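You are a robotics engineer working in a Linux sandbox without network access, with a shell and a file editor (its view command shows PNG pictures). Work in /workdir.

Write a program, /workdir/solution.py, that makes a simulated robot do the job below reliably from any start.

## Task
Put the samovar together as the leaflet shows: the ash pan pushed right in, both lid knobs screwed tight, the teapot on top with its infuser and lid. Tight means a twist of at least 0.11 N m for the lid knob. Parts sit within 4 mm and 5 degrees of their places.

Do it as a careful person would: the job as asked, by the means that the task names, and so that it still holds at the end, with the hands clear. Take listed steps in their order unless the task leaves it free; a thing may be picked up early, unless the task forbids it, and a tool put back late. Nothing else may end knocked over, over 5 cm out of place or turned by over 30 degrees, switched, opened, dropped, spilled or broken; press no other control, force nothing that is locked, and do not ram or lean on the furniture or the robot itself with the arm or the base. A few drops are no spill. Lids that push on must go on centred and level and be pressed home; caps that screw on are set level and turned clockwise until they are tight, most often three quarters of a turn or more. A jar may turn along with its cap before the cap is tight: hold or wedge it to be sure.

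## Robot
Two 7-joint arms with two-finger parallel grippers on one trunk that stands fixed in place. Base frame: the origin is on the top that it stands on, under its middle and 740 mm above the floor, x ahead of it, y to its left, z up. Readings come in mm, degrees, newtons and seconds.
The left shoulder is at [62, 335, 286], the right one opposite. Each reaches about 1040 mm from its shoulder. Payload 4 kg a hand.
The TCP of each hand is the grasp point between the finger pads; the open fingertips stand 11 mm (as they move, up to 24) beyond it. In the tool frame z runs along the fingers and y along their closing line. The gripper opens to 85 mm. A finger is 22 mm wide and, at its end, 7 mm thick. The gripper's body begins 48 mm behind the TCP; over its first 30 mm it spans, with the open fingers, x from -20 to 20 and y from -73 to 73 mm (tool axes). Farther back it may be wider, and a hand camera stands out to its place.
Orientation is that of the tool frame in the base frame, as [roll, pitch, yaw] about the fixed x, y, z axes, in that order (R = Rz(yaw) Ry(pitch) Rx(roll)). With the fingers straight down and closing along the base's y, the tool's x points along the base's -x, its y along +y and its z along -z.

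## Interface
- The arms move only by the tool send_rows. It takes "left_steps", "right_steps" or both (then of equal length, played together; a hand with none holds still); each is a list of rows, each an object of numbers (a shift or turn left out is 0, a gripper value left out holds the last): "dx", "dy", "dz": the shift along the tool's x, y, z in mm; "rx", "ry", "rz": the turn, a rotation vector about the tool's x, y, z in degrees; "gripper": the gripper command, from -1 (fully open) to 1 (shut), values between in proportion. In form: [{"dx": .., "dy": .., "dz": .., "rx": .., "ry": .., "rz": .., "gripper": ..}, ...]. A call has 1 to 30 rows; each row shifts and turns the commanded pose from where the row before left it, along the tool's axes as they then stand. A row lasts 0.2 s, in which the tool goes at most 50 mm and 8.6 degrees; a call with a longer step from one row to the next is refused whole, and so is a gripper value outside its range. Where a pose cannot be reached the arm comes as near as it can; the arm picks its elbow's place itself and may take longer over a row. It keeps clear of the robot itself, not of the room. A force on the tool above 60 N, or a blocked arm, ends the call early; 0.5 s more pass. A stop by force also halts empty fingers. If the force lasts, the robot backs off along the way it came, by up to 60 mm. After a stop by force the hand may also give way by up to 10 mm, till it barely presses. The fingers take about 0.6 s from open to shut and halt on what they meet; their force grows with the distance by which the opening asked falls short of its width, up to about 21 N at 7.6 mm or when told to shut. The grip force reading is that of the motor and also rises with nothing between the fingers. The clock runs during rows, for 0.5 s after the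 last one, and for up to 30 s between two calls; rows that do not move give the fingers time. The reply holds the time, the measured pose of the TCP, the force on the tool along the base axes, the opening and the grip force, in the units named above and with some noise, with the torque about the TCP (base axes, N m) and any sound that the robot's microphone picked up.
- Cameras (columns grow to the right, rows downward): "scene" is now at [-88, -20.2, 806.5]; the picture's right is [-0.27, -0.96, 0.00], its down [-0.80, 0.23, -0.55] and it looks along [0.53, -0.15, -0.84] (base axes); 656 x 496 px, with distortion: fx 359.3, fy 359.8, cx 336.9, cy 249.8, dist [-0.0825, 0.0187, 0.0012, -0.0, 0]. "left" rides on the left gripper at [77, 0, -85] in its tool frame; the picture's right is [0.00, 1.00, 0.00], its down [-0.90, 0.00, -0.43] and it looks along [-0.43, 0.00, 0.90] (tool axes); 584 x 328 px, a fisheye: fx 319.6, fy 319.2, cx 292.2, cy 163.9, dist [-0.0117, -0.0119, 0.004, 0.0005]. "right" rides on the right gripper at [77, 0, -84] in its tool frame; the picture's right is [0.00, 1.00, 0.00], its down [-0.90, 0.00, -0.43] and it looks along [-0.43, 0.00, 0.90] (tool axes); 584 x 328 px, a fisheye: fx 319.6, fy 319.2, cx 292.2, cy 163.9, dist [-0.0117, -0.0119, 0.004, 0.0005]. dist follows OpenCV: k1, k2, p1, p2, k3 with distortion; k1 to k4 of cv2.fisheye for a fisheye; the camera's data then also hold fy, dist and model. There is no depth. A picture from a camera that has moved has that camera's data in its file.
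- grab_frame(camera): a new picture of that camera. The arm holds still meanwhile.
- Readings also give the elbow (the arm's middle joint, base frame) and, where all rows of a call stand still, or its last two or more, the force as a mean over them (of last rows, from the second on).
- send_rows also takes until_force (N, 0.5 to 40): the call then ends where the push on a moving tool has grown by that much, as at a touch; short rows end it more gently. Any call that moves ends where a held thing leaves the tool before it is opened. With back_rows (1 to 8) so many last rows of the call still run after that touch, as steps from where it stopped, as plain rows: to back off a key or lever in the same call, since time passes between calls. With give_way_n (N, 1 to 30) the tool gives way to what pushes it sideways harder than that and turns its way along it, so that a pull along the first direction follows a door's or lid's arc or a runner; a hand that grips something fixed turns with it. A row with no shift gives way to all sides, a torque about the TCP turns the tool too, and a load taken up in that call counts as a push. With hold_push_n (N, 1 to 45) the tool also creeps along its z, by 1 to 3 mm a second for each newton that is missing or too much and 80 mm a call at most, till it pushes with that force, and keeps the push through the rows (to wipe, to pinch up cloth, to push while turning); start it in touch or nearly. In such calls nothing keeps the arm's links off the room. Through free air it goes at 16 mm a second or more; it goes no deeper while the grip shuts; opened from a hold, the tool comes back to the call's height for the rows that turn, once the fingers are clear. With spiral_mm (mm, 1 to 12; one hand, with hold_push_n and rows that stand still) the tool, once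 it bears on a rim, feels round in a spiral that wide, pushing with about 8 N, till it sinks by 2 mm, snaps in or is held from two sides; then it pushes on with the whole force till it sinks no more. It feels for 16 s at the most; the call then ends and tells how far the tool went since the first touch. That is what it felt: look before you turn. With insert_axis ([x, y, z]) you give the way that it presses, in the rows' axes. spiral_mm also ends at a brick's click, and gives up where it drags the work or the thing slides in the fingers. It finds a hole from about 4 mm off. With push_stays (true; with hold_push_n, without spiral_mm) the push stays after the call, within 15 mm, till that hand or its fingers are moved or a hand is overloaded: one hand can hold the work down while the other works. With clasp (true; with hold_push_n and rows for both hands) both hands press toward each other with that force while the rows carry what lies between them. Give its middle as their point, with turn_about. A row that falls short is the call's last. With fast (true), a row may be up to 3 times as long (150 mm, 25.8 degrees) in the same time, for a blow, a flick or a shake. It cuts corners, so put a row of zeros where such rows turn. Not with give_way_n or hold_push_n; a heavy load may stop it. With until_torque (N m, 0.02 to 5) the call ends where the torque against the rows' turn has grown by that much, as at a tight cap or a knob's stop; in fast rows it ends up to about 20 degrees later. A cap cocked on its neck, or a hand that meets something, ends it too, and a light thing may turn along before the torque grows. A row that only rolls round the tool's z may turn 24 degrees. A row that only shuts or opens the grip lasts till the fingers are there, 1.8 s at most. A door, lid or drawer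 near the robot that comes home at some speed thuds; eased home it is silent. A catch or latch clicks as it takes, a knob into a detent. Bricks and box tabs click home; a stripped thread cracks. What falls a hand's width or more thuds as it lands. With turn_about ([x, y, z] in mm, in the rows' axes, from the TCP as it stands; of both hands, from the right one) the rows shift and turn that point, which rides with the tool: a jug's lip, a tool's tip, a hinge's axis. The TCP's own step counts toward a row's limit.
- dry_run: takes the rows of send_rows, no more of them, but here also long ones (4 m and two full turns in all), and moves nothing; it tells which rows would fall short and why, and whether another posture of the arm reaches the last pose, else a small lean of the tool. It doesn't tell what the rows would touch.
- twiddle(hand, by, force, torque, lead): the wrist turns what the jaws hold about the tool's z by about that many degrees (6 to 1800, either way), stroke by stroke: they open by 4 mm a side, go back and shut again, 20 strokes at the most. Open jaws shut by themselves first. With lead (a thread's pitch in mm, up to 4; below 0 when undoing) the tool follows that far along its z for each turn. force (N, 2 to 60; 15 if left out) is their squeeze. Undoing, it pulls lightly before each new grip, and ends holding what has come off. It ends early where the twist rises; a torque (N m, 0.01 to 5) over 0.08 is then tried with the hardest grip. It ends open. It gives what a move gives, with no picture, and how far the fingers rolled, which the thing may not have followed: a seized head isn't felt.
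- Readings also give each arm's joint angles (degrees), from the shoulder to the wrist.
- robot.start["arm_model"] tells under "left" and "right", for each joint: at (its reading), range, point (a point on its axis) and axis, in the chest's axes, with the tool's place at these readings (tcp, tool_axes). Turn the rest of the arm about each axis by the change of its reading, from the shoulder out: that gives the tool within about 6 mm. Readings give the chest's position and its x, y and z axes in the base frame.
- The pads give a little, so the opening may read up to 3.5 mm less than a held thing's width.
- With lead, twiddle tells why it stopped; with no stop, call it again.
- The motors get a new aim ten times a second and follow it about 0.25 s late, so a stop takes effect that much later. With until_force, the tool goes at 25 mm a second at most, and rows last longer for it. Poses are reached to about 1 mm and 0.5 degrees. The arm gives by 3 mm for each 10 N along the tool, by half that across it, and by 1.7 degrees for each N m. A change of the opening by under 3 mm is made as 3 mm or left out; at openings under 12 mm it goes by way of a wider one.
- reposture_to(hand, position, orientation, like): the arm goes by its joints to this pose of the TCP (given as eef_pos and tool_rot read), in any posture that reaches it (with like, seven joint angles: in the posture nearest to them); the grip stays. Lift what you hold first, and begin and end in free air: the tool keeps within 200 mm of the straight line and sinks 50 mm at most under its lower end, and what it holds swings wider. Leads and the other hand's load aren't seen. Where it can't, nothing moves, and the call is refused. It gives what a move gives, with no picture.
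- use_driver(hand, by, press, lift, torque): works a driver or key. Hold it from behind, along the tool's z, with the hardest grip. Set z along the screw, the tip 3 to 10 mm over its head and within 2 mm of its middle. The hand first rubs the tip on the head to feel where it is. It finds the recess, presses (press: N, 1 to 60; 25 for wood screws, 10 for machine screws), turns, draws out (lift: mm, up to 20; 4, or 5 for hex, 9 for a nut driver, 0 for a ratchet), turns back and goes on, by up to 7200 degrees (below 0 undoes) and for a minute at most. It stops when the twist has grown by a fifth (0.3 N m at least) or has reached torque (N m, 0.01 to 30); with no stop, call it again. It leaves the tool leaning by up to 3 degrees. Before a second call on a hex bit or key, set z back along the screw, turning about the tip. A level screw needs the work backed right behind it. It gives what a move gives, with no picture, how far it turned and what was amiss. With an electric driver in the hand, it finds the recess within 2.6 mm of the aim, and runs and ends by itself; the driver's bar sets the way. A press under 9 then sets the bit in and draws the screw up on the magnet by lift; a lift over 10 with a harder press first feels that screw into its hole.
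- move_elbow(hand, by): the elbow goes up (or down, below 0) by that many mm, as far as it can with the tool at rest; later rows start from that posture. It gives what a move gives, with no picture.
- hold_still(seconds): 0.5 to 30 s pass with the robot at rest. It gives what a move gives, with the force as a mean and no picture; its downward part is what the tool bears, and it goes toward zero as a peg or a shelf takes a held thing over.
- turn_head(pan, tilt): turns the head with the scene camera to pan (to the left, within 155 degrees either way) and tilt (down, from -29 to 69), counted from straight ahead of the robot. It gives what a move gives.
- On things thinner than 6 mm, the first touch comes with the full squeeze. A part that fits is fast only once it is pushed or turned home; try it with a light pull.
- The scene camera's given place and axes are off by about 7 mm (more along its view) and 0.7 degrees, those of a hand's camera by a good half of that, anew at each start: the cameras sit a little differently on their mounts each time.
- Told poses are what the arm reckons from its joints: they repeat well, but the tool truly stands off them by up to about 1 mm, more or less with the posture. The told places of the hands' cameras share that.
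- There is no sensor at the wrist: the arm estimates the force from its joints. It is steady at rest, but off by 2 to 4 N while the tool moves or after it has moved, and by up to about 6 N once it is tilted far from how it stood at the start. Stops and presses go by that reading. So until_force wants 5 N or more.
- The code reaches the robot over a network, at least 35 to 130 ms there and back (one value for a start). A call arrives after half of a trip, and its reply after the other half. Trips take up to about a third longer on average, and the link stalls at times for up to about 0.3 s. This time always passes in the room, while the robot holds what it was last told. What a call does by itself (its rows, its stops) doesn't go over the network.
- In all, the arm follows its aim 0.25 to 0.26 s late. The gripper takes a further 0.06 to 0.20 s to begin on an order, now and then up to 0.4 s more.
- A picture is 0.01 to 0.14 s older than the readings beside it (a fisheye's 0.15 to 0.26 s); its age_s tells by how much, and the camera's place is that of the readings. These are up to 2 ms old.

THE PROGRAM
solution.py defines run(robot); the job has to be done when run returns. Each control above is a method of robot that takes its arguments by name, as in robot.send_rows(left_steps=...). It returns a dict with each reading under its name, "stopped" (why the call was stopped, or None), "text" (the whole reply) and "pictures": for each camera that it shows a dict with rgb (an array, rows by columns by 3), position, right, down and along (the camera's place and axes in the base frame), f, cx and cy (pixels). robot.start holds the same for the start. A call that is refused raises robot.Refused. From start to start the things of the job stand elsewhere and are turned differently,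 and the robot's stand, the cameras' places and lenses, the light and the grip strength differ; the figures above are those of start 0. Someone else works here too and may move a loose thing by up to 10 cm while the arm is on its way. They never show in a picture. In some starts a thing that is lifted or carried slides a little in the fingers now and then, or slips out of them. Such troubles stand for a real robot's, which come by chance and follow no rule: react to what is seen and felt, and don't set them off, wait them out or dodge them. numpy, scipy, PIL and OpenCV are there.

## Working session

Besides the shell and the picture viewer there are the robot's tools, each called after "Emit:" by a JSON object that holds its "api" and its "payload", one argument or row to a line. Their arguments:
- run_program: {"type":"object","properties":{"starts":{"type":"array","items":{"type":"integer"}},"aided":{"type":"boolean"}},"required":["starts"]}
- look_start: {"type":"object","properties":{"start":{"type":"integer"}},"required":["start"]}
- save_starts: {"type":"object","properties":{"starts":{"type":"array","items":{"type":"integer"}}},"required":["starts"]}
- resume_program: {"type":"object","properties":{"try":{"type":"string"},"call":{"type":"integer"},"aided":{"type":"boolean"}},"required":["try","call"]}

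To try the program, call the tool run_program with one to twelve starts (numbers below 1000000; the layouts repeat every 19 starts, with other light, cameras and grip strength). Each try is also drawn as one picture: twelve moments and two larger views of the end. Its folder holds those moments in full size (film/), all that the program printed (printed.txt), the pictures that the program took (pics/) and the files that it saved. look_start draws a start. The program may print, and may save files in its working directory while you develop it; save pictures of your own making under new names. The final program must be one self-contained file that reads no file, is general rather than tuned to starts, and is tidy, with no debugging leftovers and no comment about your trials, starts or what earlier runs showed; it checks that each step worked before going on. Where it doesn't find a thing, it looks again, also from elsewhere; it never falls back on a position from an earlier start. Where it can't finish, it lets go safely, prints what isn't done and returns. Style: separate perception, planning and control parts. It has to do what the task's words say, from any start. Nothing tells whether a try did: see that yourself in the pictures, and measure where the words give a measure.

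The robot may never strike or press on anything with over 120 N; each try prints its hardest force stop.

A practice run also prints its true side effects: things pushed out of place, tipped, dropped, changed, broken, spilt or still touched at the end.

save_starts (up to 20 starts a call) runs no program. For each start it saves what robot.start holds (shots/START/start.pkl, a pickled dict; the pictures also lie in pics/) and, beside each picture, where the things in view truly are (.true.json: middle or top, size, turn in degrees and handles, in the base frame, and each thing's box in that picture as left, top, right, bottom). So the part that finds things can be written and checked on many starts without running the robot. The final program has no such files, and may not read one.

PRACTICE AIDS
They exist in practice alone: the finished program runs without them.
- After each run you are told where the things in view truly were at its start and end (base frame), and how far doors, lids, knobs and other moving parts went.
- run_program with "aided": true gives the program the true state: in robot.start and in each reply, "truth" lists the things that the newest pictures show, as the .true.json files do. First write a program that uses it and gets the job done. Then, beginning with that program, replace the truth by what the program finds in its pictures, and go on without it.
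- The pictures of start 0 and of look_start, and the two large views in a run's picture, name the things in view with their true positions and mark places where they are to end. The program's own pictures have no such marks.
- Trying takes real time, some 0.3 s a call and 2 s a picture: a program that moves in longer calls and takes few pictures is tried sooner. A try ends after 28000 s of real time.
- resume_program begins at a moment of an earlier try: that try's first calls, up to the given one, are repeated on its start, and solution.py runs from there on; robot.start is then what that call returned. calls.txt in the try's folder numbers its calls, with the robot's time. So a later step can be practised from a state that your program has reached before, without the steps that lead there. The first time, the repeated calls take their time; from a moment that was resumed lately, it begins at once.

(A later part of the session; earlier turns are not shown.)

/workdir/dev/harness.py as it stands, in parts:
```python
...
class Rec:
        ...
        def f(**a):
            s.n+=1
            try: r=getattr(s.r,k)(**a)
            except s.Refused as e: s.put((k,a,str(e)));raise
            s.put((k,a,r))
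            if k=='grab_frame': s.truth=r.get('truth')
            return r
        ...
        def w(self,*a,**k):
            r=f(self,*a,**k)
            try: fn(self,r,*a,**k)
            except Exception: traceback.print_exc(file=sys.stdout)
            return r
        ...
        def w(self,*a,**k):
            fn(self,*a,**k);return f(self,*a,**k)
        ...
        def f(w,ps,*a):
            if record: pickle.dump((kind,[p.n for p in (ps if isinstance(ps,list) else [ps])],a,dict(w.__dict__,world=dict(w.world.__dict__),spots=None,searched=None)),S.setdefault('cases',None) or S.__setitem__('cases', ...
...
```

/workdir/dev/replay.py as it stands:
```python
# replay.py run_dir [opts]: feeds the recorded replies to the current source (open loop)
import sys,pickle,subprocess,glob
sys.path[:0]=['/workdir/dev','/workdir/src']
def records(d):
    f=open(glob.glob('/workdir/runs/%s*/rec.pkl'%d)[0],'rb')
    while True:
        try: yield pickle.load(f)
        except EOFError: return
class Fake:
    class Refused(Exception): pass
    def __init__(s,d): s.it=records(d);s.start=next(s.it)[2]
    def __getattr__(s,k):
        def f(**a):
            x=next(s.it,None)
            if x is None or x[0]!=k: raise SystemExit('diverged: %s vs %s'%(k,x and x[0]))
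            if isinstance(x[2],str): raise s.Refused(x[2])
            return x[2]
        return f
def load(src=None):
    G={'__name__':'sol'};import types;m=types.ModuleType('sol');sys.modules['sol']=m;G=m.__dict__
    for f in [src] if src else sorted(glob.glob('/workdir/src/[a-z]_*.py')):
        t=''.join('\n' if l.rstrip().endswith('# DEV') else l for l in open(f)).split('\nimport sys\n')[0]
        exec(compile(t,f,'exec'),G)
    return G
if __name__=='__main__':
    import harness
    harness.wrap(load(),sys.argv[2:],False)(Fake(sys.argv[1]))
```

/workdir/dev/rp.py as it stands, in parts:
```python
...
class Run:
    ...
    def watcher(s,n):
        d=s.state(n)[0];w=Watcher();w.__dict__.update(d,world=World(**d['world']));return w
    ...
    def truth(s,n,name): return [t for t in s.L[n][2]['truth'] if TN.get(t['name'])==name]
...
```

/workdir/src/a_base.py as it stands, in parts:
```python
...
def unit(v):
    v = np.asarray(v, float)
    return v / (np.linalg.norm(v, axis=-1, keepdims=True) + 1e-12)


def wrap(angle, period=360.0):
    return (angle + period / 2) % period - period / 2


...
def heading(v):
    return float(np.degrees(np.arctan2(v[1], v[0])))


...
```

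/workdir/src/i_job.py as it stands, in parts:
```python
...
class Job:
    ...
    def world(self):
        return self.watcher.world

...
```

Emit:
{"api": "run_program", "payload": {
  "starts": [171,172,173,174,175,176,177,178,179,180,181,182],
  "aided": true
}}

```text
start 171: the program ran to its end; ended at 1089 s after 531 calls; force stops 0; side effects: none; picture: runs/027_start171/film.png
truly, at the start (base frame, mm): samovar boiler middle [464.0, -203.0, 90.0], turned 177.0 degrees; ash pan middle [643.0, -314.0, 14.0], turned 13.0 degrees; tap handle middle [155.0, -325.0, 24.0], turned 70.0 degrees; charcoal insert middle [413.0, -45.0, 51.0], turned -145.0 degrees; boiler lid middle [154.0, -89.0, 16.0], turned 8.0 degrees; teapot ring middle [532.0, -55.0, 16.0], turned -26.0 degrees; enamel teapot middle [749.0, -129.0, 36.0], turned -53.0 degrees; tea infuser middle [775.0, -271.0, 26.0], turned -114.0 degrees; teapot lid middle [982.0, -129.0, 16.0], turned -6.0 degrees; lid knob middle [215.0, -377.0, 11.0], turned 14.0 degrees; lid knob middle [438.0, -422.0, 11.0], turned -11.0 degrees; small parts block middle [351.0, -371.0, 15.0], turned -12.0 degrees; samovar leaflet middle [792.0, 179.0, 133.0], turned 13.0 degrees
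truly, at the end (base frame, mm): samovar boiler middle [457.0, -194.0, 90.0], turned -145.0 degrees; ash pan middle [387.0, -169.0, 29.0], turned -145.0 degrees; tap handle middle [520.0, -151.0, 90.0], turned 35.0 degrees; charcoal insert middle [422.0, -219.0, 141.0], turned -171.0 degrees; boiler lid middle [422.0, -219.0, 170.0], turned 33.0 degrees; teapot ring middle [422.0, -218.0, 200.0], turned -37.0 degrees; enamel teapot middle [423.0, -217.0, 246.0], turned -146.0 degrees; tea infuser middle [422.0, -218.0, 268.0], turned -46.0 degrees; teapot lid middle [422.0, -218.0, 303.0], turned -85.0 degrees; lid knob middle [468.0, -189.0, 192.0], turned -28.0 degrees; lid knob middle [376.0, -250.0, 192.0], turned 161.0 degrees
469 in row 1 (right hand): the held thing left the tool;
531 The samovar is assembled.
531 END real 3105 s

start 172: the program ran to its end; ended at 939 s after 481 calls; force stops 0; side effects: none; picture: runs/027_start172/film.png
truly, at the start (base frame, mm): samovar boiler middle [505.0, -115.0, 90.0], turned -90.0 degrees; ash pan middle [588.0, -300.0, 14.0], turned 2.0 degrees; tap handle middle [357.0, -365.0, 24.0], turned -137.0 degrees; charcoal insert middle [89.0, -217.0, 51.0], turned 123.0 degrees; boiler lid middle [222.0, -46.0, 16.0], turned -29.0 degrees; teapot ring middle [644.0, 61.0, 16.0], turned 14.0 degrees; enamel teapot middle [840.0, -120.0, 36.0], turned -168.0 degrees; tea infuser middle [644.0, -115.0, 26.0], turned 94.0 degrees; teapot lid middle [784.0, -283.0, 16.0], turned 149.0 degrees; lid knob middle [182.0, -349.0, 11.0], turned -71.0 degrees; lid knob middle [257.0, -255.0, 11.0], turned -99.0 degrees
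truly, at the end (base frame, mm): samovar boiler middle [510.0, -117.0, 90.0], turned -90.0 degrees; ash pan middle [449.0, -159.0, 29.0], turned -90.0 degrees; tap handle middle [510.0, -39.0, 90.0], turned -90.0 degrees; boiler lid middle [511.0, -159.0, 170.0], turned 88.0 degrees; teapot ring middle [509.0, -158.0, 200.0], turned 2.0 degrees; enamel teapot middle [509.0, -158.0, 246.0], turned -90.0 degrees; tea infuser middle [509.0, -158.0, 268.0], turned 100.0 degrees; teapot lid middle [509.0, -157.0, 303.0], turned -152.0 degrees; lid knob middle [513.0, -104.0, 192.0], turned 29.0 degrees; lid knob middle [509.0, -214.0, 192.0], turned 61.0 degrees
66 in row 3 (left hand): the held thing left the tool; 
179 in row 3 (left hand): the held thing left the tool; 
182 the lid slipped out
234 the knob is not where it was
300 there is no way to bring the knob 2 to its seat
369 the ring is not where it was
481 The samovar is assembled.
481 END real 2753 s

start 173: the program ran to its end; ended at 838 s after 441 calls; force stops 0; side effects: none; picture: runs/027_start173/film.png
truly, at the start (base frame, mm): samovar boiler middle [259.0, 102.0, 90.0], turned 33.0 degrees; ash pan middle [594.0, 43.0, 14.0], turned 97.0 degrees; tap handle middle [274.0, -309.0, 24.0], turned 130.0 degrees; charcoal insert middle [465.0, -7.0, 51.0], turned -38.0 degrees; boiler lid middle [108.0, -103.0, 16.0], turned 140.0 degrees; teapot ring middle [508.0, 295.0, 16.0], turned -137.0 degrees; enamel teapot middle [628.0, 424.0, 36.0], turned -148.0 degrees; tea infuser middle [664.0, 152.0, 26.0], turned -110.0 degrees; teapot lid middle [860.0, 164.0, 16.0], turned 142.0 degrees; lid knob middle [379.0, -256.0, 11.0], turned 162.0 degrees; lid knob middle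 [430.0, -156.0, 11.0], turned -173.0 degrees; small parts block middle [321.0, -212.0, 15.0], turned 39.0 degrees; samovar leaflet middle [379.0, 507.0, 133.0], turned 50.0 degrees
truly, at the end (base frame, mm): samovar boiler middle [257.0, 104.0, 90.0], turned 20.0 degrees; ash pan middle [318.0, 61.0, 30.0], turned 19.0 degrees; tap handle middle [184.0, 78.0, 90.0], turned -160.0 degrees; boiler lid middle [296.0, 119.0, 170.0], turned -164.0 degrees; teapot ring middle [298.0, 118.0, 200.0], turned -177.0 degrees; enamel teapot middle [298.0, 118.0, 246.0], turned 19.0 degrees; tea infuser middle [297.0, 117.0, 268.0], turned -121.0 degrees; teapot lid middle [298.0, 116.0, 303.0], turned 27.0 degrees; lid knob middle [243.0, 104.0, 192.0], turned -84.0 degrees; samovar leaflet middle [379.0, 507.0, 133.0], turned 50.0 degrees
325 the ring lies otherwise than planned
329 the ring lies otherwise than planned
441 The samovar is assembled.
441 END real 2559 s

start 174: the program ran to its end; ended at 971 s after 485 calls; force stops 0; side effects: none; picture: runs/027_start174/film.png
truly, at the start (base frame, mm): samovar boiler middle [326.0, 169.0, 90.0], turned -50.0 degrees; ash pan middle [579.0, 186.0, 14.0], turned 94.0 degrees; tap handle middle [448.0, -163.0, 24.0], turned 45.0 degrees; charcoal insert middle [580.0, 2.0, 51.0], turned -67.0 degrees; boiler lid middle [174.0, -61.0, 16.0], turned -10.0 degrees; teapot ring middle [397.0, 334.0, 16.0], turned -63.0 degrees; enamel teapot middle [592.0, 421.0, 36.0], turned 142.0 degrees; tea infuser middle [654.0, 254.0, 26.0], turned 46.0 degrees; teapot lid middle [520.0, 315.0, 16.0], turned 166.0 degrees; lid knob middle [358.0, -99.0, 11.0], turned 56.0 degrees; lid knob middle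 [484.0, 8.0, 11.0], turned 77.0 degrees; small parts block middle [409.0, -146.0, 15.0], turned 48.0 degrees; samovar leaflet middle [293.0, 567.0, 133.0], turned 61.0 degrees
truly, at the end (base frame, mm): samovar boiler middle [332.0, 172.0, 90.0], turned -50.0 degrees; ash pan middle [313.0, 100.0, 30.0], turned -51.0 degrees; tap handle middle [283.0, 231.0, 90.0], turned 130.0 degrees; boiler lid middle [358.0, 139.0, 170.0], turned -50.0 degrees; teapot ring middle [359.0, 138.0, 200.0], turned -98.0 degrees; enamel teapot middle [359.0, 139.0, 246.0], turned -50.0 degrees; tea infuser middle [358.0, 138.0, 268.0], turned 10.0 degrees; teapot lid middle [358.0, 139.0, 303.0], turned 131.0 degrees; lid knob middle [322.0, 181.0, 192.0], turned -47.0 degrees; lid knob middle [393.0, 97.0, 192.0], turned -10.0 degrees; samovar leaflet middle [293.0, 567.0, 133.0], turned 61.0 degrees
125 the handle lies otherwise than planned
280 (left hand): the held thing left the tool; the comma
318 (left hand): the held thing left the tool; the comma
485 The samovar is assembled.
485 END real 2775 s

start 175: the program ran to its end; ended at 860 s after 429 calls; force stops 0; side effects: none; picture: runs/027_start175/film.png
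truly, at the start (base frame, mm): samovar boiler middle [325.0, 202.0, 90.0], turned 46.0 degrees; ash pan middle [580.0, 89.0, 14.0], turned -125.0 degrees; tap handle middle [220.0, -15.0, 24.0], turned -149.0 degrees; charcoal insert middle [514.0, -49.0, 51.0], turned -23.0 degrees; boiler lid middle [138.0, -122.0, 16.0], turned 56.0 degrees; teapot ring middle [714.0, 192.0, 16.0], turned 125.0 degrees; enamel teapot middle [638.0, 438.0, 36.0], turned 88.0 degrees; tea infuser middle [504.0, 315.0, 26.0], turned 94.0 degrees; teapot lid middle [812.0, 306.0, 16.0], turned 21.0 degrees; lid knob middle [352.0, 1.0, 27.0], turned -95.0 degrees; lid knob middle [443.0, -16.0, 11.0], turned 41.0 degrees; small parts block middle [349.0, -13.0, 15.0], turned 45.0 degrees; samovar leaflet middle [398.0, 598.0, 133.0], turned 51.0 degrees
truly, at the end (base frame, mm): samovar boiler middle [322.0, 205.0, 90.0], turned 47.0 degrees; ash pan middle [395.0, 195.0, 29.0], turned 46.0 degrees; tap handle middle [269.0, 149.0, 90.0], turned -133.0 degrees; boiler lid middle [349.0, 237.0, 170.0], turned 47.0 degrees; teapot ring middle [350.0, 238.0, 200.0], turned 113.0 degrees; enamel teapot middle [350.0, 238.0, 246.0], turned 47.0 degrees; tea infuser middle [349.0, 237.0, 268.0], turned 81.0 degrees; teapot lid middle [349.0, 237.0, 303.0], turned 9.0 degrees; lid knob middle [312.0, 197.0, 192.0], turned -43.0 degrees; samovar leaflet middle [398.0, 598.0, 133.0], turned 51.0 degrees
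429 The samovar is assembled.
429 END real 2580 s

start 176: the program ran to its end; ended at 931 s after 432 calls; force stops 0; side effects: none; picture: runs/027_start176/film.png
truly, at the start (base frame, mm): samovar boiler middle [369.0, 15.0, 90.0], turned -73.0 degrees; ash pan middle [427.0, -182.0, 14.0], turned -46.0 degrees; tap handle middle [444.0, -320.0, 24.0], turned 16.0 degrees; charcoal insert middle [233.0, -137.0, 51.0], turned -169.0 degrees; boiler lid middle [49.0, -173.0, 16.0], turned 10.0 degrees; teapot ring middle [596.0, -266.0, 16.0], turned 149.0 degrees; enamel teapot middle [837.0, -145.0, 36.0], turned -44.0 degrees; tea infuser middle [699.0, -93.0, 26.0], turned 2.0 degrees; teapot lid middle [700.0, -279.0, 16.0], turned -56.0 degrees; lid knob middle [224.0, -368.0, 11.0], turned 173.0 degrees; lid knob middle [282.0, -374.0, 11.0], turned -150.0 degrees; samovar leaflet middle [601.0, 294.0, 133.0], turned 1.0 degrees; small parts block middle [213.0, -309.0, 15.0], turned 4.0 degrees
truly, at the end (base frame, mm): samovar boiler middle [478.0, 15.0, 90.0], turned -100.0 degrees; ash pan middle [411.0, -17.0, 29.0], turned -100.0 degrees; tap handle middle [492.0, 91.0, 90.0], turned 80.0 degrees; charcoal insert middle [471.0, -27.0, 141.0], turned -133.0 degrees; boiler lid middle [472.0, -26.0, 170.0], turned 79.0 degrees; teapot ring middle [471.0, -27.0, 200.0], turned -176.0 degrees; enamel teapot middle [471.0, -27.0, 246.0], turned -99.0 degrees; tea infuser middle [471.0, -27.0, 268.0], turned 22.0 degrees; teapot lid middle [472.0, -27.0, 303.0], turned -21.0 degrees; lid knob middle [482.0, 28.0, 192.0], turned -98.0 degrees; lid knob middle [461.0, -80.0, 192.0], turned -107.0 degrees; samovar leaflet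 middle [601.0, 294.0, 133.0], turned 1.0 degrees
24 the views of the boiler don't agree
432 The samovar is assembled.
432 END real 2683 s

start 177: the program ran to its end; ended at 1026 s after 506 calls; force stops 0; side effects: none; picture: runs/027_start177/film.png
truly, at the start (base frame, mm): samovar boiler middle [160.0, 114.0, 90.0], turned 13.0 degrees; ash pan middle [469.0, 111.0, 14.0], turned -179.0 degrees; tap handle middle [420.0, -143.0, 24.0], turned -103.0 degrees; charcoal insert middle [348.0, -12.0, 51.0], turned 141.0 degrees; boiler lid middle [23.0, -180.0, 16.0], turned 42.0 degrees; teapot ring middle [602.0, 69.0, 16.0], turned 63.0 degrees; enamel teapot middle [449.0, 283.0, 36.0], turned 40.0 degrees; tea infuser middle [534.0, 198.0, 26.0], turned 62.0 degrees; teapot lid middle [708.0, 309.0, 16.0], turned -33.0 degrees; lid knob middle [219.0, -109.0, 27.0], turned 98.0 degrees; lid knob middle [380.0, -234.0, 11.0], turned 29.0 degrees; small parts block middle [256.0, -114.0, 15.0], turned 14.0 degrees; samovar leaflet middle [374.0, 519.0, 133.0], turned 40.0 degrees
truly, at the end (base frame, mm): samovar boiler middle [218.0, 193.0, 90.0], turned -22.0 degrees; ash pan middle [235.0, 121.0, 29.0], turned -22.0 degrees; tap handle middle [147.0, 222.0, 90.0], turned 156.0 degrees; boiler lid middle [258.0, 179.0, 170.0], turned 158.0 degrees; teapot ring middle [258.0, 178.0, 200.0], turned 102.0 degrees; enamel teapot middle [258.0, 178.0, 246.0], turned -22.0 degrees; tea infuser middle [257.0, 178.0, 268.0], turned 40.0 degrees; teapot lid middle [257.0, 178.0, 303.0], turned -70.0 degrees; lid knob middle [309.0, 158.0, 192.0], turned -57.0 degrees; lid knob middle [207.0, 200.0, 192.0], turned 117.0 degrees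; samovar leaflet middle [374.0, 519.0, 133.0], turned 40.0 degrees
332 the knob is not where it was
339 the knob 2 lies otherwise than planned
506 The samovar is assembled.
506 END real 2980 s

start 178: the program ran to its end; ended at 1010 s after 516 calls; force stops 0; side effects: none; picture: runs/027_start178/film.png
truly, at the start (base frame, mm): samovar boiler middle [396.0, 111.0, 90.0], turned -136.0 degrees; ash pan middle [628.0, 140.0, 14.0], turned 49.0 degrees; tap handle middle [268.0, -232.0, 24.0], turned -136.0 degrees; charcoal insert middle [306.0, 201.0, 51.0], turned 58.0 degrees; boiler lid middle [153.0, -98.0, 16.0], turned 78.0 degrees; teapot ring middle [212.0, 184.0, 16.0], turned -136.0 degrees; enamel teapot middle [584.0, 487.0, 36.0], turned -2.0 degrees; tea infuser middle [603.0, 281.0, 26.0], turned -14.0 degrees; teapot lid middle [837.0, 385.0, 16.0], turned -161.0 degrees; lid knob middle [448.0, -136.0, 11.0], turned -119.0 degrees; lid knob middle [498.0, -30.0, 11.0], turned -11.0 degrees; small parts block middle [379.0, -135.0, 15.0], turned 48.0 degrees; samovar leaflet middle [372.0, 596.0, 133.0], turned 58.0 degrees
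truly, at the end (base frame, mm): samovar boiler middle [409.0, 52.0, 90.0], turned 171.0 degrees; ash pan middle [376.0, 119.0, 29.0], turned 171.0 degrees; tap handle middle [484.0, 40.0, 90.0], turned -9.0 degrees; boiler lid middle [367.0, 57.0, 170.0], turned 169.0 degrees; teapot ring middle [366.0, 59.0, 200.0], turned -161.0 degrees; enamel teapot middle [367.0, 58.0, 246.0], turned 170.0 degrees; tea infuser middle [366.0, 59.0, 268.0], turned -54.0 degrees; teapot lid middle [366.0, 58.0, 303.0], turned 69.0 degrees; lid knob middle [313.0, 67.0, 192.0], turned -57.0 degrees; lid knob middle [421.0, 47.0, 192.0], turned -76.0 degrees; samovar leaflet middle [372.0, 596.0, 133.0], turned 58.0 degrees
516 The samovar is assembled.
516 END real 2906 s

start 179: the program ran to its end; ended at 851 s after 427 calls; force stops 0; side effects: none; picture: runs/027_start179/film.png
truly, at the start (base frame, mm): samovar boiler middle [324.0, 82.0, 90.0], turned 41.0 degrees; ash pan middle [505.0, 77.0, 14.0], turned -45.0 degrees; tap handle middle [333.0, -284.0, 24.0], turned 103.0 degrees; charcoal insert middle [343.0, -86.0, 51.0], turned 74.0 degrees; boiler lid middle [126.0, -138.0, 16.0], turned -105.0 degrees; teapot ring middle [470.0, 252.0, 16.0], turned -10.0 degrees; enamel teapot middle [626.0, 421.0, 36.0], turned 3.0 degrees; tea infuser middle [561.0, 171.0, 26.0], turned -3.0 degrees; teapot lid middle [800.0, 300.0, 16.0], turned 62.0 degrees; lid knob middle [361.0, -237.0, 11.0], turned 159.0 degrees; lid knob middle [485.0, -167.0, 11.0], turned -70.0 degrees; samovar leaflet middle [341.0, 510.0, 133.0], turned 48.0 degrees; small parts block middle [362.0, -171.0, 15.0], turned 44.0 degrees
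truly, at the end (base frame, mm): samovar boiler middle [319.0, 88.0, 90.0], turned 41.0 degrees; ash pan middle [391.0, 70.0, 29.0], turned 40.0 degrees; tap handle middle [261.0, 37.0, 90.0], turned -139.0 degrees; boiler lid middle [350.0, 117.0, 170.0], turned -141.0 degrees; teapot ring middle [350.0, 116.0, 200.0], turned -43.0 degrees; enamel teapot middle [350.0, 115.0, 246.0], turned 41.0 degrees; tea infuser middle [351.0, 115.0, 268.0], turned -23.0 degrees; teapot lid middle [351.0, 115.0, 303.0], turned 13.0 degrees; lid knob middle [308.0, 82.0, 192.0], turned -92.0 degrees; samovar leaflet middle [341.0, 510.0, 133.0], turned 48.0 degrees
71 the pan is not where it was
427 The samovar is assembled.
427 END real 2607 s

start 180: the program ran to its end; ended at 994 s after 512 calls; force stops 0; side effects: none; picture: runs/027_start180/film.png
truly, at the start (base frame, mm): samovar boiler middle [305.0, 43.0, 90.0], turned -69.0 degrees; ash pan middle [541.0, 54.0, 14.0], turned -82.0 degrees; tap handle middle [230.0, -86.0, 24.0], turned 143.0 degrees; charcoal insert middle [413.0, -110.0, 51.0], turned -40.0 degrees; boiler lid middle [73.0, -161.0, 16.0], turned -48.0 degrees; teapot ring middle [518.0, 261.0, 16.0], turned 18.0 degrees; enamel teapot middle [725.0, 276.0, 36.0], turned -99.0 degrees; tea infuser middle [695.0, 70.0, 26.0], turned 148.0 degrees; teapot lid middle [825.0, 178.0, 16.0], turned -142.0 degrees; lid knob middle [399.0, -244.0, 11.0], turned 35.0 degrees; lid knob middle [514.0, -124.0, 11.0], turned -64.0 degrees; small parts block middle [338.0, -213.0, 15.0], turned 39.0 degrees; samovar leaflet middle [382.0, 481.0, 133.0], turned 28.0 degrees
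truly, at the end (base frame, mm): samovar boiler middle [313.0, 44.0, 90.0], turned -69.0 degrees; ash pan middle [272.0, -18.0, 29.0], turned -69.0 degrees; tap handle middle [285.0, 116.0, 90.0], turned 111.0 degrees; boiler lid middle [329.0, 5.0, 170.0], turned -72.0 degrees; teapot ring middle [329.0, 3.0, 200.0], turned -2.0 degrees; enamel teapot middle [329.0, 3.0, 246.0], turned -69.0 degrees; tea infuser middle [329.0, 3.0, 268.0], turned 140.0 degrees; teapot lid middle [329.0, 2.0, 303.0], turned 146.0 degrees; lid knob middle [312.0, 57.0, 192.0], turned -26.0 degrees; lid knob middle [347.0, -47.0, 192.0], turned -34.0 degrees; samovar leaflet middle [382.0, 481.0, 133.0], turned 28.0 degrees
221 in row 1 (left hand): the held thing left the tool; 
373 (left hand): the held thing left the tool; the comma
379 the teapot has gone
406 the teapot does not sit right
512 The samovar is assembled.
512 END real 2916 s

start 181: the program ran to its end; ended at 875 s after 456 calls; force stops 0; side effects: none; picture: runs/027_start181/film.png
truly, at the start (base frame, mm): samovar boiler middle [388.0, 167.0, 90.0], turned 55.0 degrees; ash pan middle [636.0, 157.0, 14.0], turned 23.0 degrees; tap handle middle [536.0, 97.0, 24.0], turned -161.0 degrees; charcoal insert middle [255.0, 53.0, 51.0], turned -17.0 degrees; boiler lid middle [115.0, -106.0, 16.0], turned -152.0 degrees; teapot ring middle [537.0, 321.0, 16.0], turned -83.0 degrees; enamel teapot middle [635.0, 601.0, 36.0], turned 62.0 degrees; tea infuser middle [642.0, 443.0, 26.0], turned 79.0 degrees; teapot lid middle [792.0, 409.0, 16.0], turned -57.0 degrees; lid knob middle [426.0, -138.0, 11.0], turned -76.0 degrees; lid knob middle [476.0, -75.0, 11.0], turned -92.0 degrees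; samovar leaflet middle [366.0, 616.0, 133.0], turned 58.0 degrees; small parts block middle [388.0, -103.0, 15.0], turned 49.0 degrees
truly, at the end (base frame, mm): samovar boiler middle [388.0, 162.0, 90.0], turned 73.0 degrees; ash pan middle [459.0, 184.0, 30.0], turned 73.0 degrees; tap handle middle [365.0, 88.0, 90.0], turned -107.0 degrees; boiler lid middle [399.0, 203.0, 170.0], turned -109.0 degrees; teapot ring middle [401.0, 204.0, 200.0], turned -100.0 degrees; enamel teapot middle [401.0, 202.0, 246.0], turned 72.0 degrees; tea infuser middle [402.0, 202.0, 268.0], turned 61.0 degrees; teapot lid middle [402.0, 201.0, 303.0], turned -89.0 degrees; lid knob middle [381.0, 151.0, 192.0], turned 121.0 degrees; lid knob middle [417.0, 255.0, 192.0], turned -41.0 degrees; samovar leaflet middle [366.0, 616.0, 133.0], turned 58.0 degrees
424 the potlid is not where it was
456 The samovar is assembled.
456 END real 2663 s

start 182: the program ran to its end; ended at 1285 s after 374 calls; force stops 0; side effects: st tap key on the floor; picture: runs/027_start182/film.png
truly, at the start (base frame, mm): samovar boiler middle [421.0, 38.0, 90.0], turned 139.0 degrees; ash pan middle [504.0, 186.0, 14.0], turned 28.0 degrees; tap handle middle [335.0, -107.0, 24.0], turned 172.0 degrees; charcoal insert middle [172.0, 135.0, 51.0], turned 79.0 degrees; boiler lid middle [106.0, -140.0, 16.0], turned 112.0 degrees; teapot ring middle [258.0, 170.0, 16.0], turned -177.0 degrees; enamel teapot middle [598.0, 431.0, 36.0], turned 139.0 degrees; tea infuser middle [647.0, 277.0, 26.0], turned 170.0 degrees; teapot lid middle [816.0, 235.0, 16.0], turned -3.0 degrees; lid knob middle [347.0, -255.0, 27.0], turned -54.0 degrees; lid knob middle [475.0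, -145.0, 11.0], turned -115.0 degrees; small parts block middle [356.0, -215.0, 15.0], turned 57.0 degrees; samovar leaflet middle [275.0, 536.0, 133.0], turned 26.0 degrees
truly, at the end (base frame, mm): samovar boiler middle [374.0, -19.0, 90.0], turned 138.0 degrees; ash pan middle [383.0, 55.0, 30.0], turned 138.0 degrees; charcoal insert middle [172.0, 135.0, 51.0], turned 79.0 degrees; boiler lid middle [106.0, -140.0, 16.0], turned 112.0 degrees; teapot ring middle [258.0, 170.0, 16.0], turned -177.0 degrees; enamel teapot middle [598.0, 431.0, 36.0], turned 139.0 degrees; tea infuser middle [647.0, 277.0, 26.0], turned 170.0 degrees; teapot lid middle [816.0, 235.0, 16.0], turned -3.0 degrees; lid knob middle [347.0, -255.0, 27.0], turned -54.0 degrees; lid knob middle [475.0, -145.0, 11.0], turned -115.0 degrees; samovar leaflet middle [275.0, 536.0, 133.0], turned 26.0 degrees
31 the views of the boiler don't agree
121 there is no way to bring the handle to its seat
147 (left hand): the held thing left the tool; the comma
166 there is no way to bring the handle to its seat
202 the handle is nowhere on the table
207 the handle is not at its seat
221 the handle has gone
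239 there is no way to bring the handle to its seat
251 the handle has gone
264 there is no way to bring the handle to its seat
277 there is no way to bring the handle to its seat
286 the handle has gone
319 there is no way to bring the handle to its seat
349 the handle is nowhere on the table
353 the handle is not at its seat
365 there is no way to bring the handle to its seat
372 there is no way to bring the handle to its seat
374 Not done: handle, insert, lid, knob 1, knob 2, ring,
374 END real 3218 s
```

```bash
cd /workdir; cp solution.py dev/sol_027_dev.py; W=190 dev/log 027_start182 112 168 | head -44
```

```text
[112 t275] review right changed ['knob 2 11'] missing ['knob 1']
[112 t275] LOOK AT [-25. -60. 12.]
[116 t288] review left changed [] missing ['knob 1']
[116 t288] LOOK AT [334.16 -106.63 23.45]
[121 t298] review left changed [] missing ['knob 1']
[121 t298] review left changed [] missing ['knob 1']
[121 t298] Trouble: there is no way to bring the handle to its seat
[121 t298] STATE handle
[122 t298] review scene changed [] missing ['knob 1']
[122 t298] LOOK AT [465. 500. 12.]
[126 t310] review left changed [] missing ['knob 1']
[126 t310] LOOK AT [-95. 115. 12.]
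[127 t315] repo left at [305.8 211.3 366.9] err [-0.6 0.4 -0.3] F [0.3 -0.9 0.] op 28.0 (array([33., 0., -9., 98., 15., 91., 51.]), array([21., 0., -22., 98., 15., 91., 51.]))
[131 t324] review left changed ['knob 1 new'] missing []
[131 t324] TAKE handle left table [528. 169.] lean -20 w 15.315129313860858 cost 24 [72. 54. 12. 61. 2. 82. 36.] [33. 48. 13. 75. 3. 74. 38.]
[140 t342] send left at [331.7 -122.9 67.1] err [-0.2 0.1 -0.5] F [-0.7 0.2 1.1] op 22.0 
[141 t342] measure handle [335. -106.6 23.4] 1.00/0.65/0.85 1.00/0.72/0.88 <handle [0. 0.4 -0.6] yaw -0.7 tilt 0.0/0>
[143 t344] send left at [334.1 -112.7 41.2] err [0.3 0.3 -0.1] F [-1. -1.1 2.3] op 22.0 
[147 t349] repo left at [555.8 -93.2 197.1] err [0.3 1. 0.5] F [0.5 1. 0.1] op 0.0 thud stopped (left hand): the held thing left the tool; the commanded pose (array([54., 47., 9., 60., 16., 
[147 t349] Trouble: stopped (left hand): the held thing left the tool; the commanded pose is now the measured one
[147 t349] STATE handle
[148 t349] review scene changed [] missing ['handle']
[148 t349] LOOK AT [535. 10. 12.]
[149 t353] repo left at [535.3 10.7 312.3] err [0.3 0.7 0.3] F [0.1 0.5 0.4] op 0.0 thud, thud, thud, thud (array([34., 38., -0., 51., 0., 91., 11.]), array([34., 38., -0., 51., 0., 91., 11.
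[150 t353] review left changed ['knob 1 431'] missing ['handle']
[150 t353] LOOK AT [325. 185. 12.]
[152 t375] review left changed [] missing ['handle']
[152 t375] LOOK AT [220. -235. 12.]
[155 t382] review right changed [] missing ['handle']
[155 t382] LOOK AT [780. 325. 12.]
[158 t397] review left changed [] missing ['handle']
[158 t397] LOOK AT [-25. -165. 12.]
[161 t403] review left changed ['handle 231'] missing []
[161 t403] LOOK AT [353.57 -170.8 11.88]
[166 t424] review left changed [] missing ['handle']
[166 t424] review left changed [] missing ['handle']
[166 t424] Trouble: there is no way to bring the handle to its seat
[166 t424] STATE handle
[167 t424] review scene changed [] missing ['handle']
[167 t424] LOOK AT [465. 80. 12.]
```

```bash
cd /workdir && cat > /tmp/t14.py <<'EOF'
from rp import *
import os
for d in sorted(os.listdir('/workdir/runs')):
    if d[:3] not in sys.argv[1:]: continue
    R=Run(d);tw=[n for n,(k,a,r) in enumerate(R.L) if k=='twiddle' and R.L[n+1][0]!='twiddle']
    for n0 in tw:
        h=R.L[n0][1]['hand'];out=[];w=R.watcher(n0);c=w.world.things['boiler'][:3,3];b0=heading(w.world.things['boiler'][:3,0])
        k0=max(n for n in range(n0) if R.L[n][0]=='send_rows')
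        for n in [k0]+list(range(n0,n0+10)):
            k,a,r=R.L[n];p=np.array(r[h+'_eef_pos']);ar=unit(np.cross(Z,p-c))
            if k=='grab_frame':
                l,b=R.truth(n,'lid'),R.truth(n,'boiler')
                if l and b and n==n0+9: out.append('| lid %d boiler turned %.1f'%(wrap(l[0]['yaw']-b[0]['yaw'],180),wrap(b[0]['yaw']-b0)))
            elif n<n0+5: out.append('%4.1f(%4.1fN %2.0f)'%(wrap(heading(p-c)-b0,180),np.array(r[h+'_contact_force'])@ar,r[h+'_opening']))
        print(d[-3:],n0,h[0],*out)
EOF
dev/py /tmp/t14.py 027
```

```text
Traceback (most recent call last):
  File "/tmp/t14.py", line 10, in <module>
    k,a,r=R.L[n];p=np.array(r[h+'_eef_pos']);ar=unit(np.cross(Z,p-c))
                            ~^^^^^^^^^^^^^^
KeyError: 'right_eef_pos'
```

```bash
cd /workdir && ls && wc -l src/*.py && cat /tmp/t14.py
```

```text
dev
pics
runs
shots
solution.py
src
start0
state122.pkl
state148.pkl
state177.pkl
state203.pkl
state29.pkl
state52.pkl
state90.pkl
   109 src/a_base.py
   166 src/b_shape.py
   266 src/c_parts.py
   209 src/d_body.py
   219 src/e_camera.py
   406 src/f_vision.py
   256 src/f_watch.py
   397 src/g_plan.py
    94 src/h_control.py
   622 src/i_job.py
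  2744 total
from rp import *
import os
for d in sorted(os.listdir('/workdir/runs')):
    if d[:3] not in sys.argv[1:]: continue
    R=Run(d);tw=[n for n,(k,a,r) in enumerate(R.L) if k=='twiddle' and R.L[n+1][0]!='twiddle']
    for n0 in tw:
        h=R.L[n0][1]['hand'];out=[];w=R.watcher(n0);c=w.world.things['boiler'][:3,3];b0=heading(w.world.things['boiler'][:3,0])
        k0=max(n for n in range(n0) if R.L[n][0]=='send_rows')
        for n in [k0]+list(range(n0,n0+10)):
            k,a,r=R.L[n];p=np.array(r[h+'_eef_pos']);ar=unit(np.cross(Z,p-c))
            if k=='grab_frame':
                l,b=R.truth(n,'lid'),R.truth(n,'boiler')
                if l and b and n==n0+9: out.append('| lid %d boiler turned %.1f'%(wrap(l[0]['yaw']-b[0]['yaw'],180),wrap(b[0]['yaw']-b0)))
            elif n<n0+5: out.append('%4.1f(%4.1fN %2.0f)'%(wrap(heading(p-c)-b0,180),np.array(r[h+'_contact_force'])@ar,r[h+'_opening']))
        print(d[-3:],n0,h[0],*out)
```

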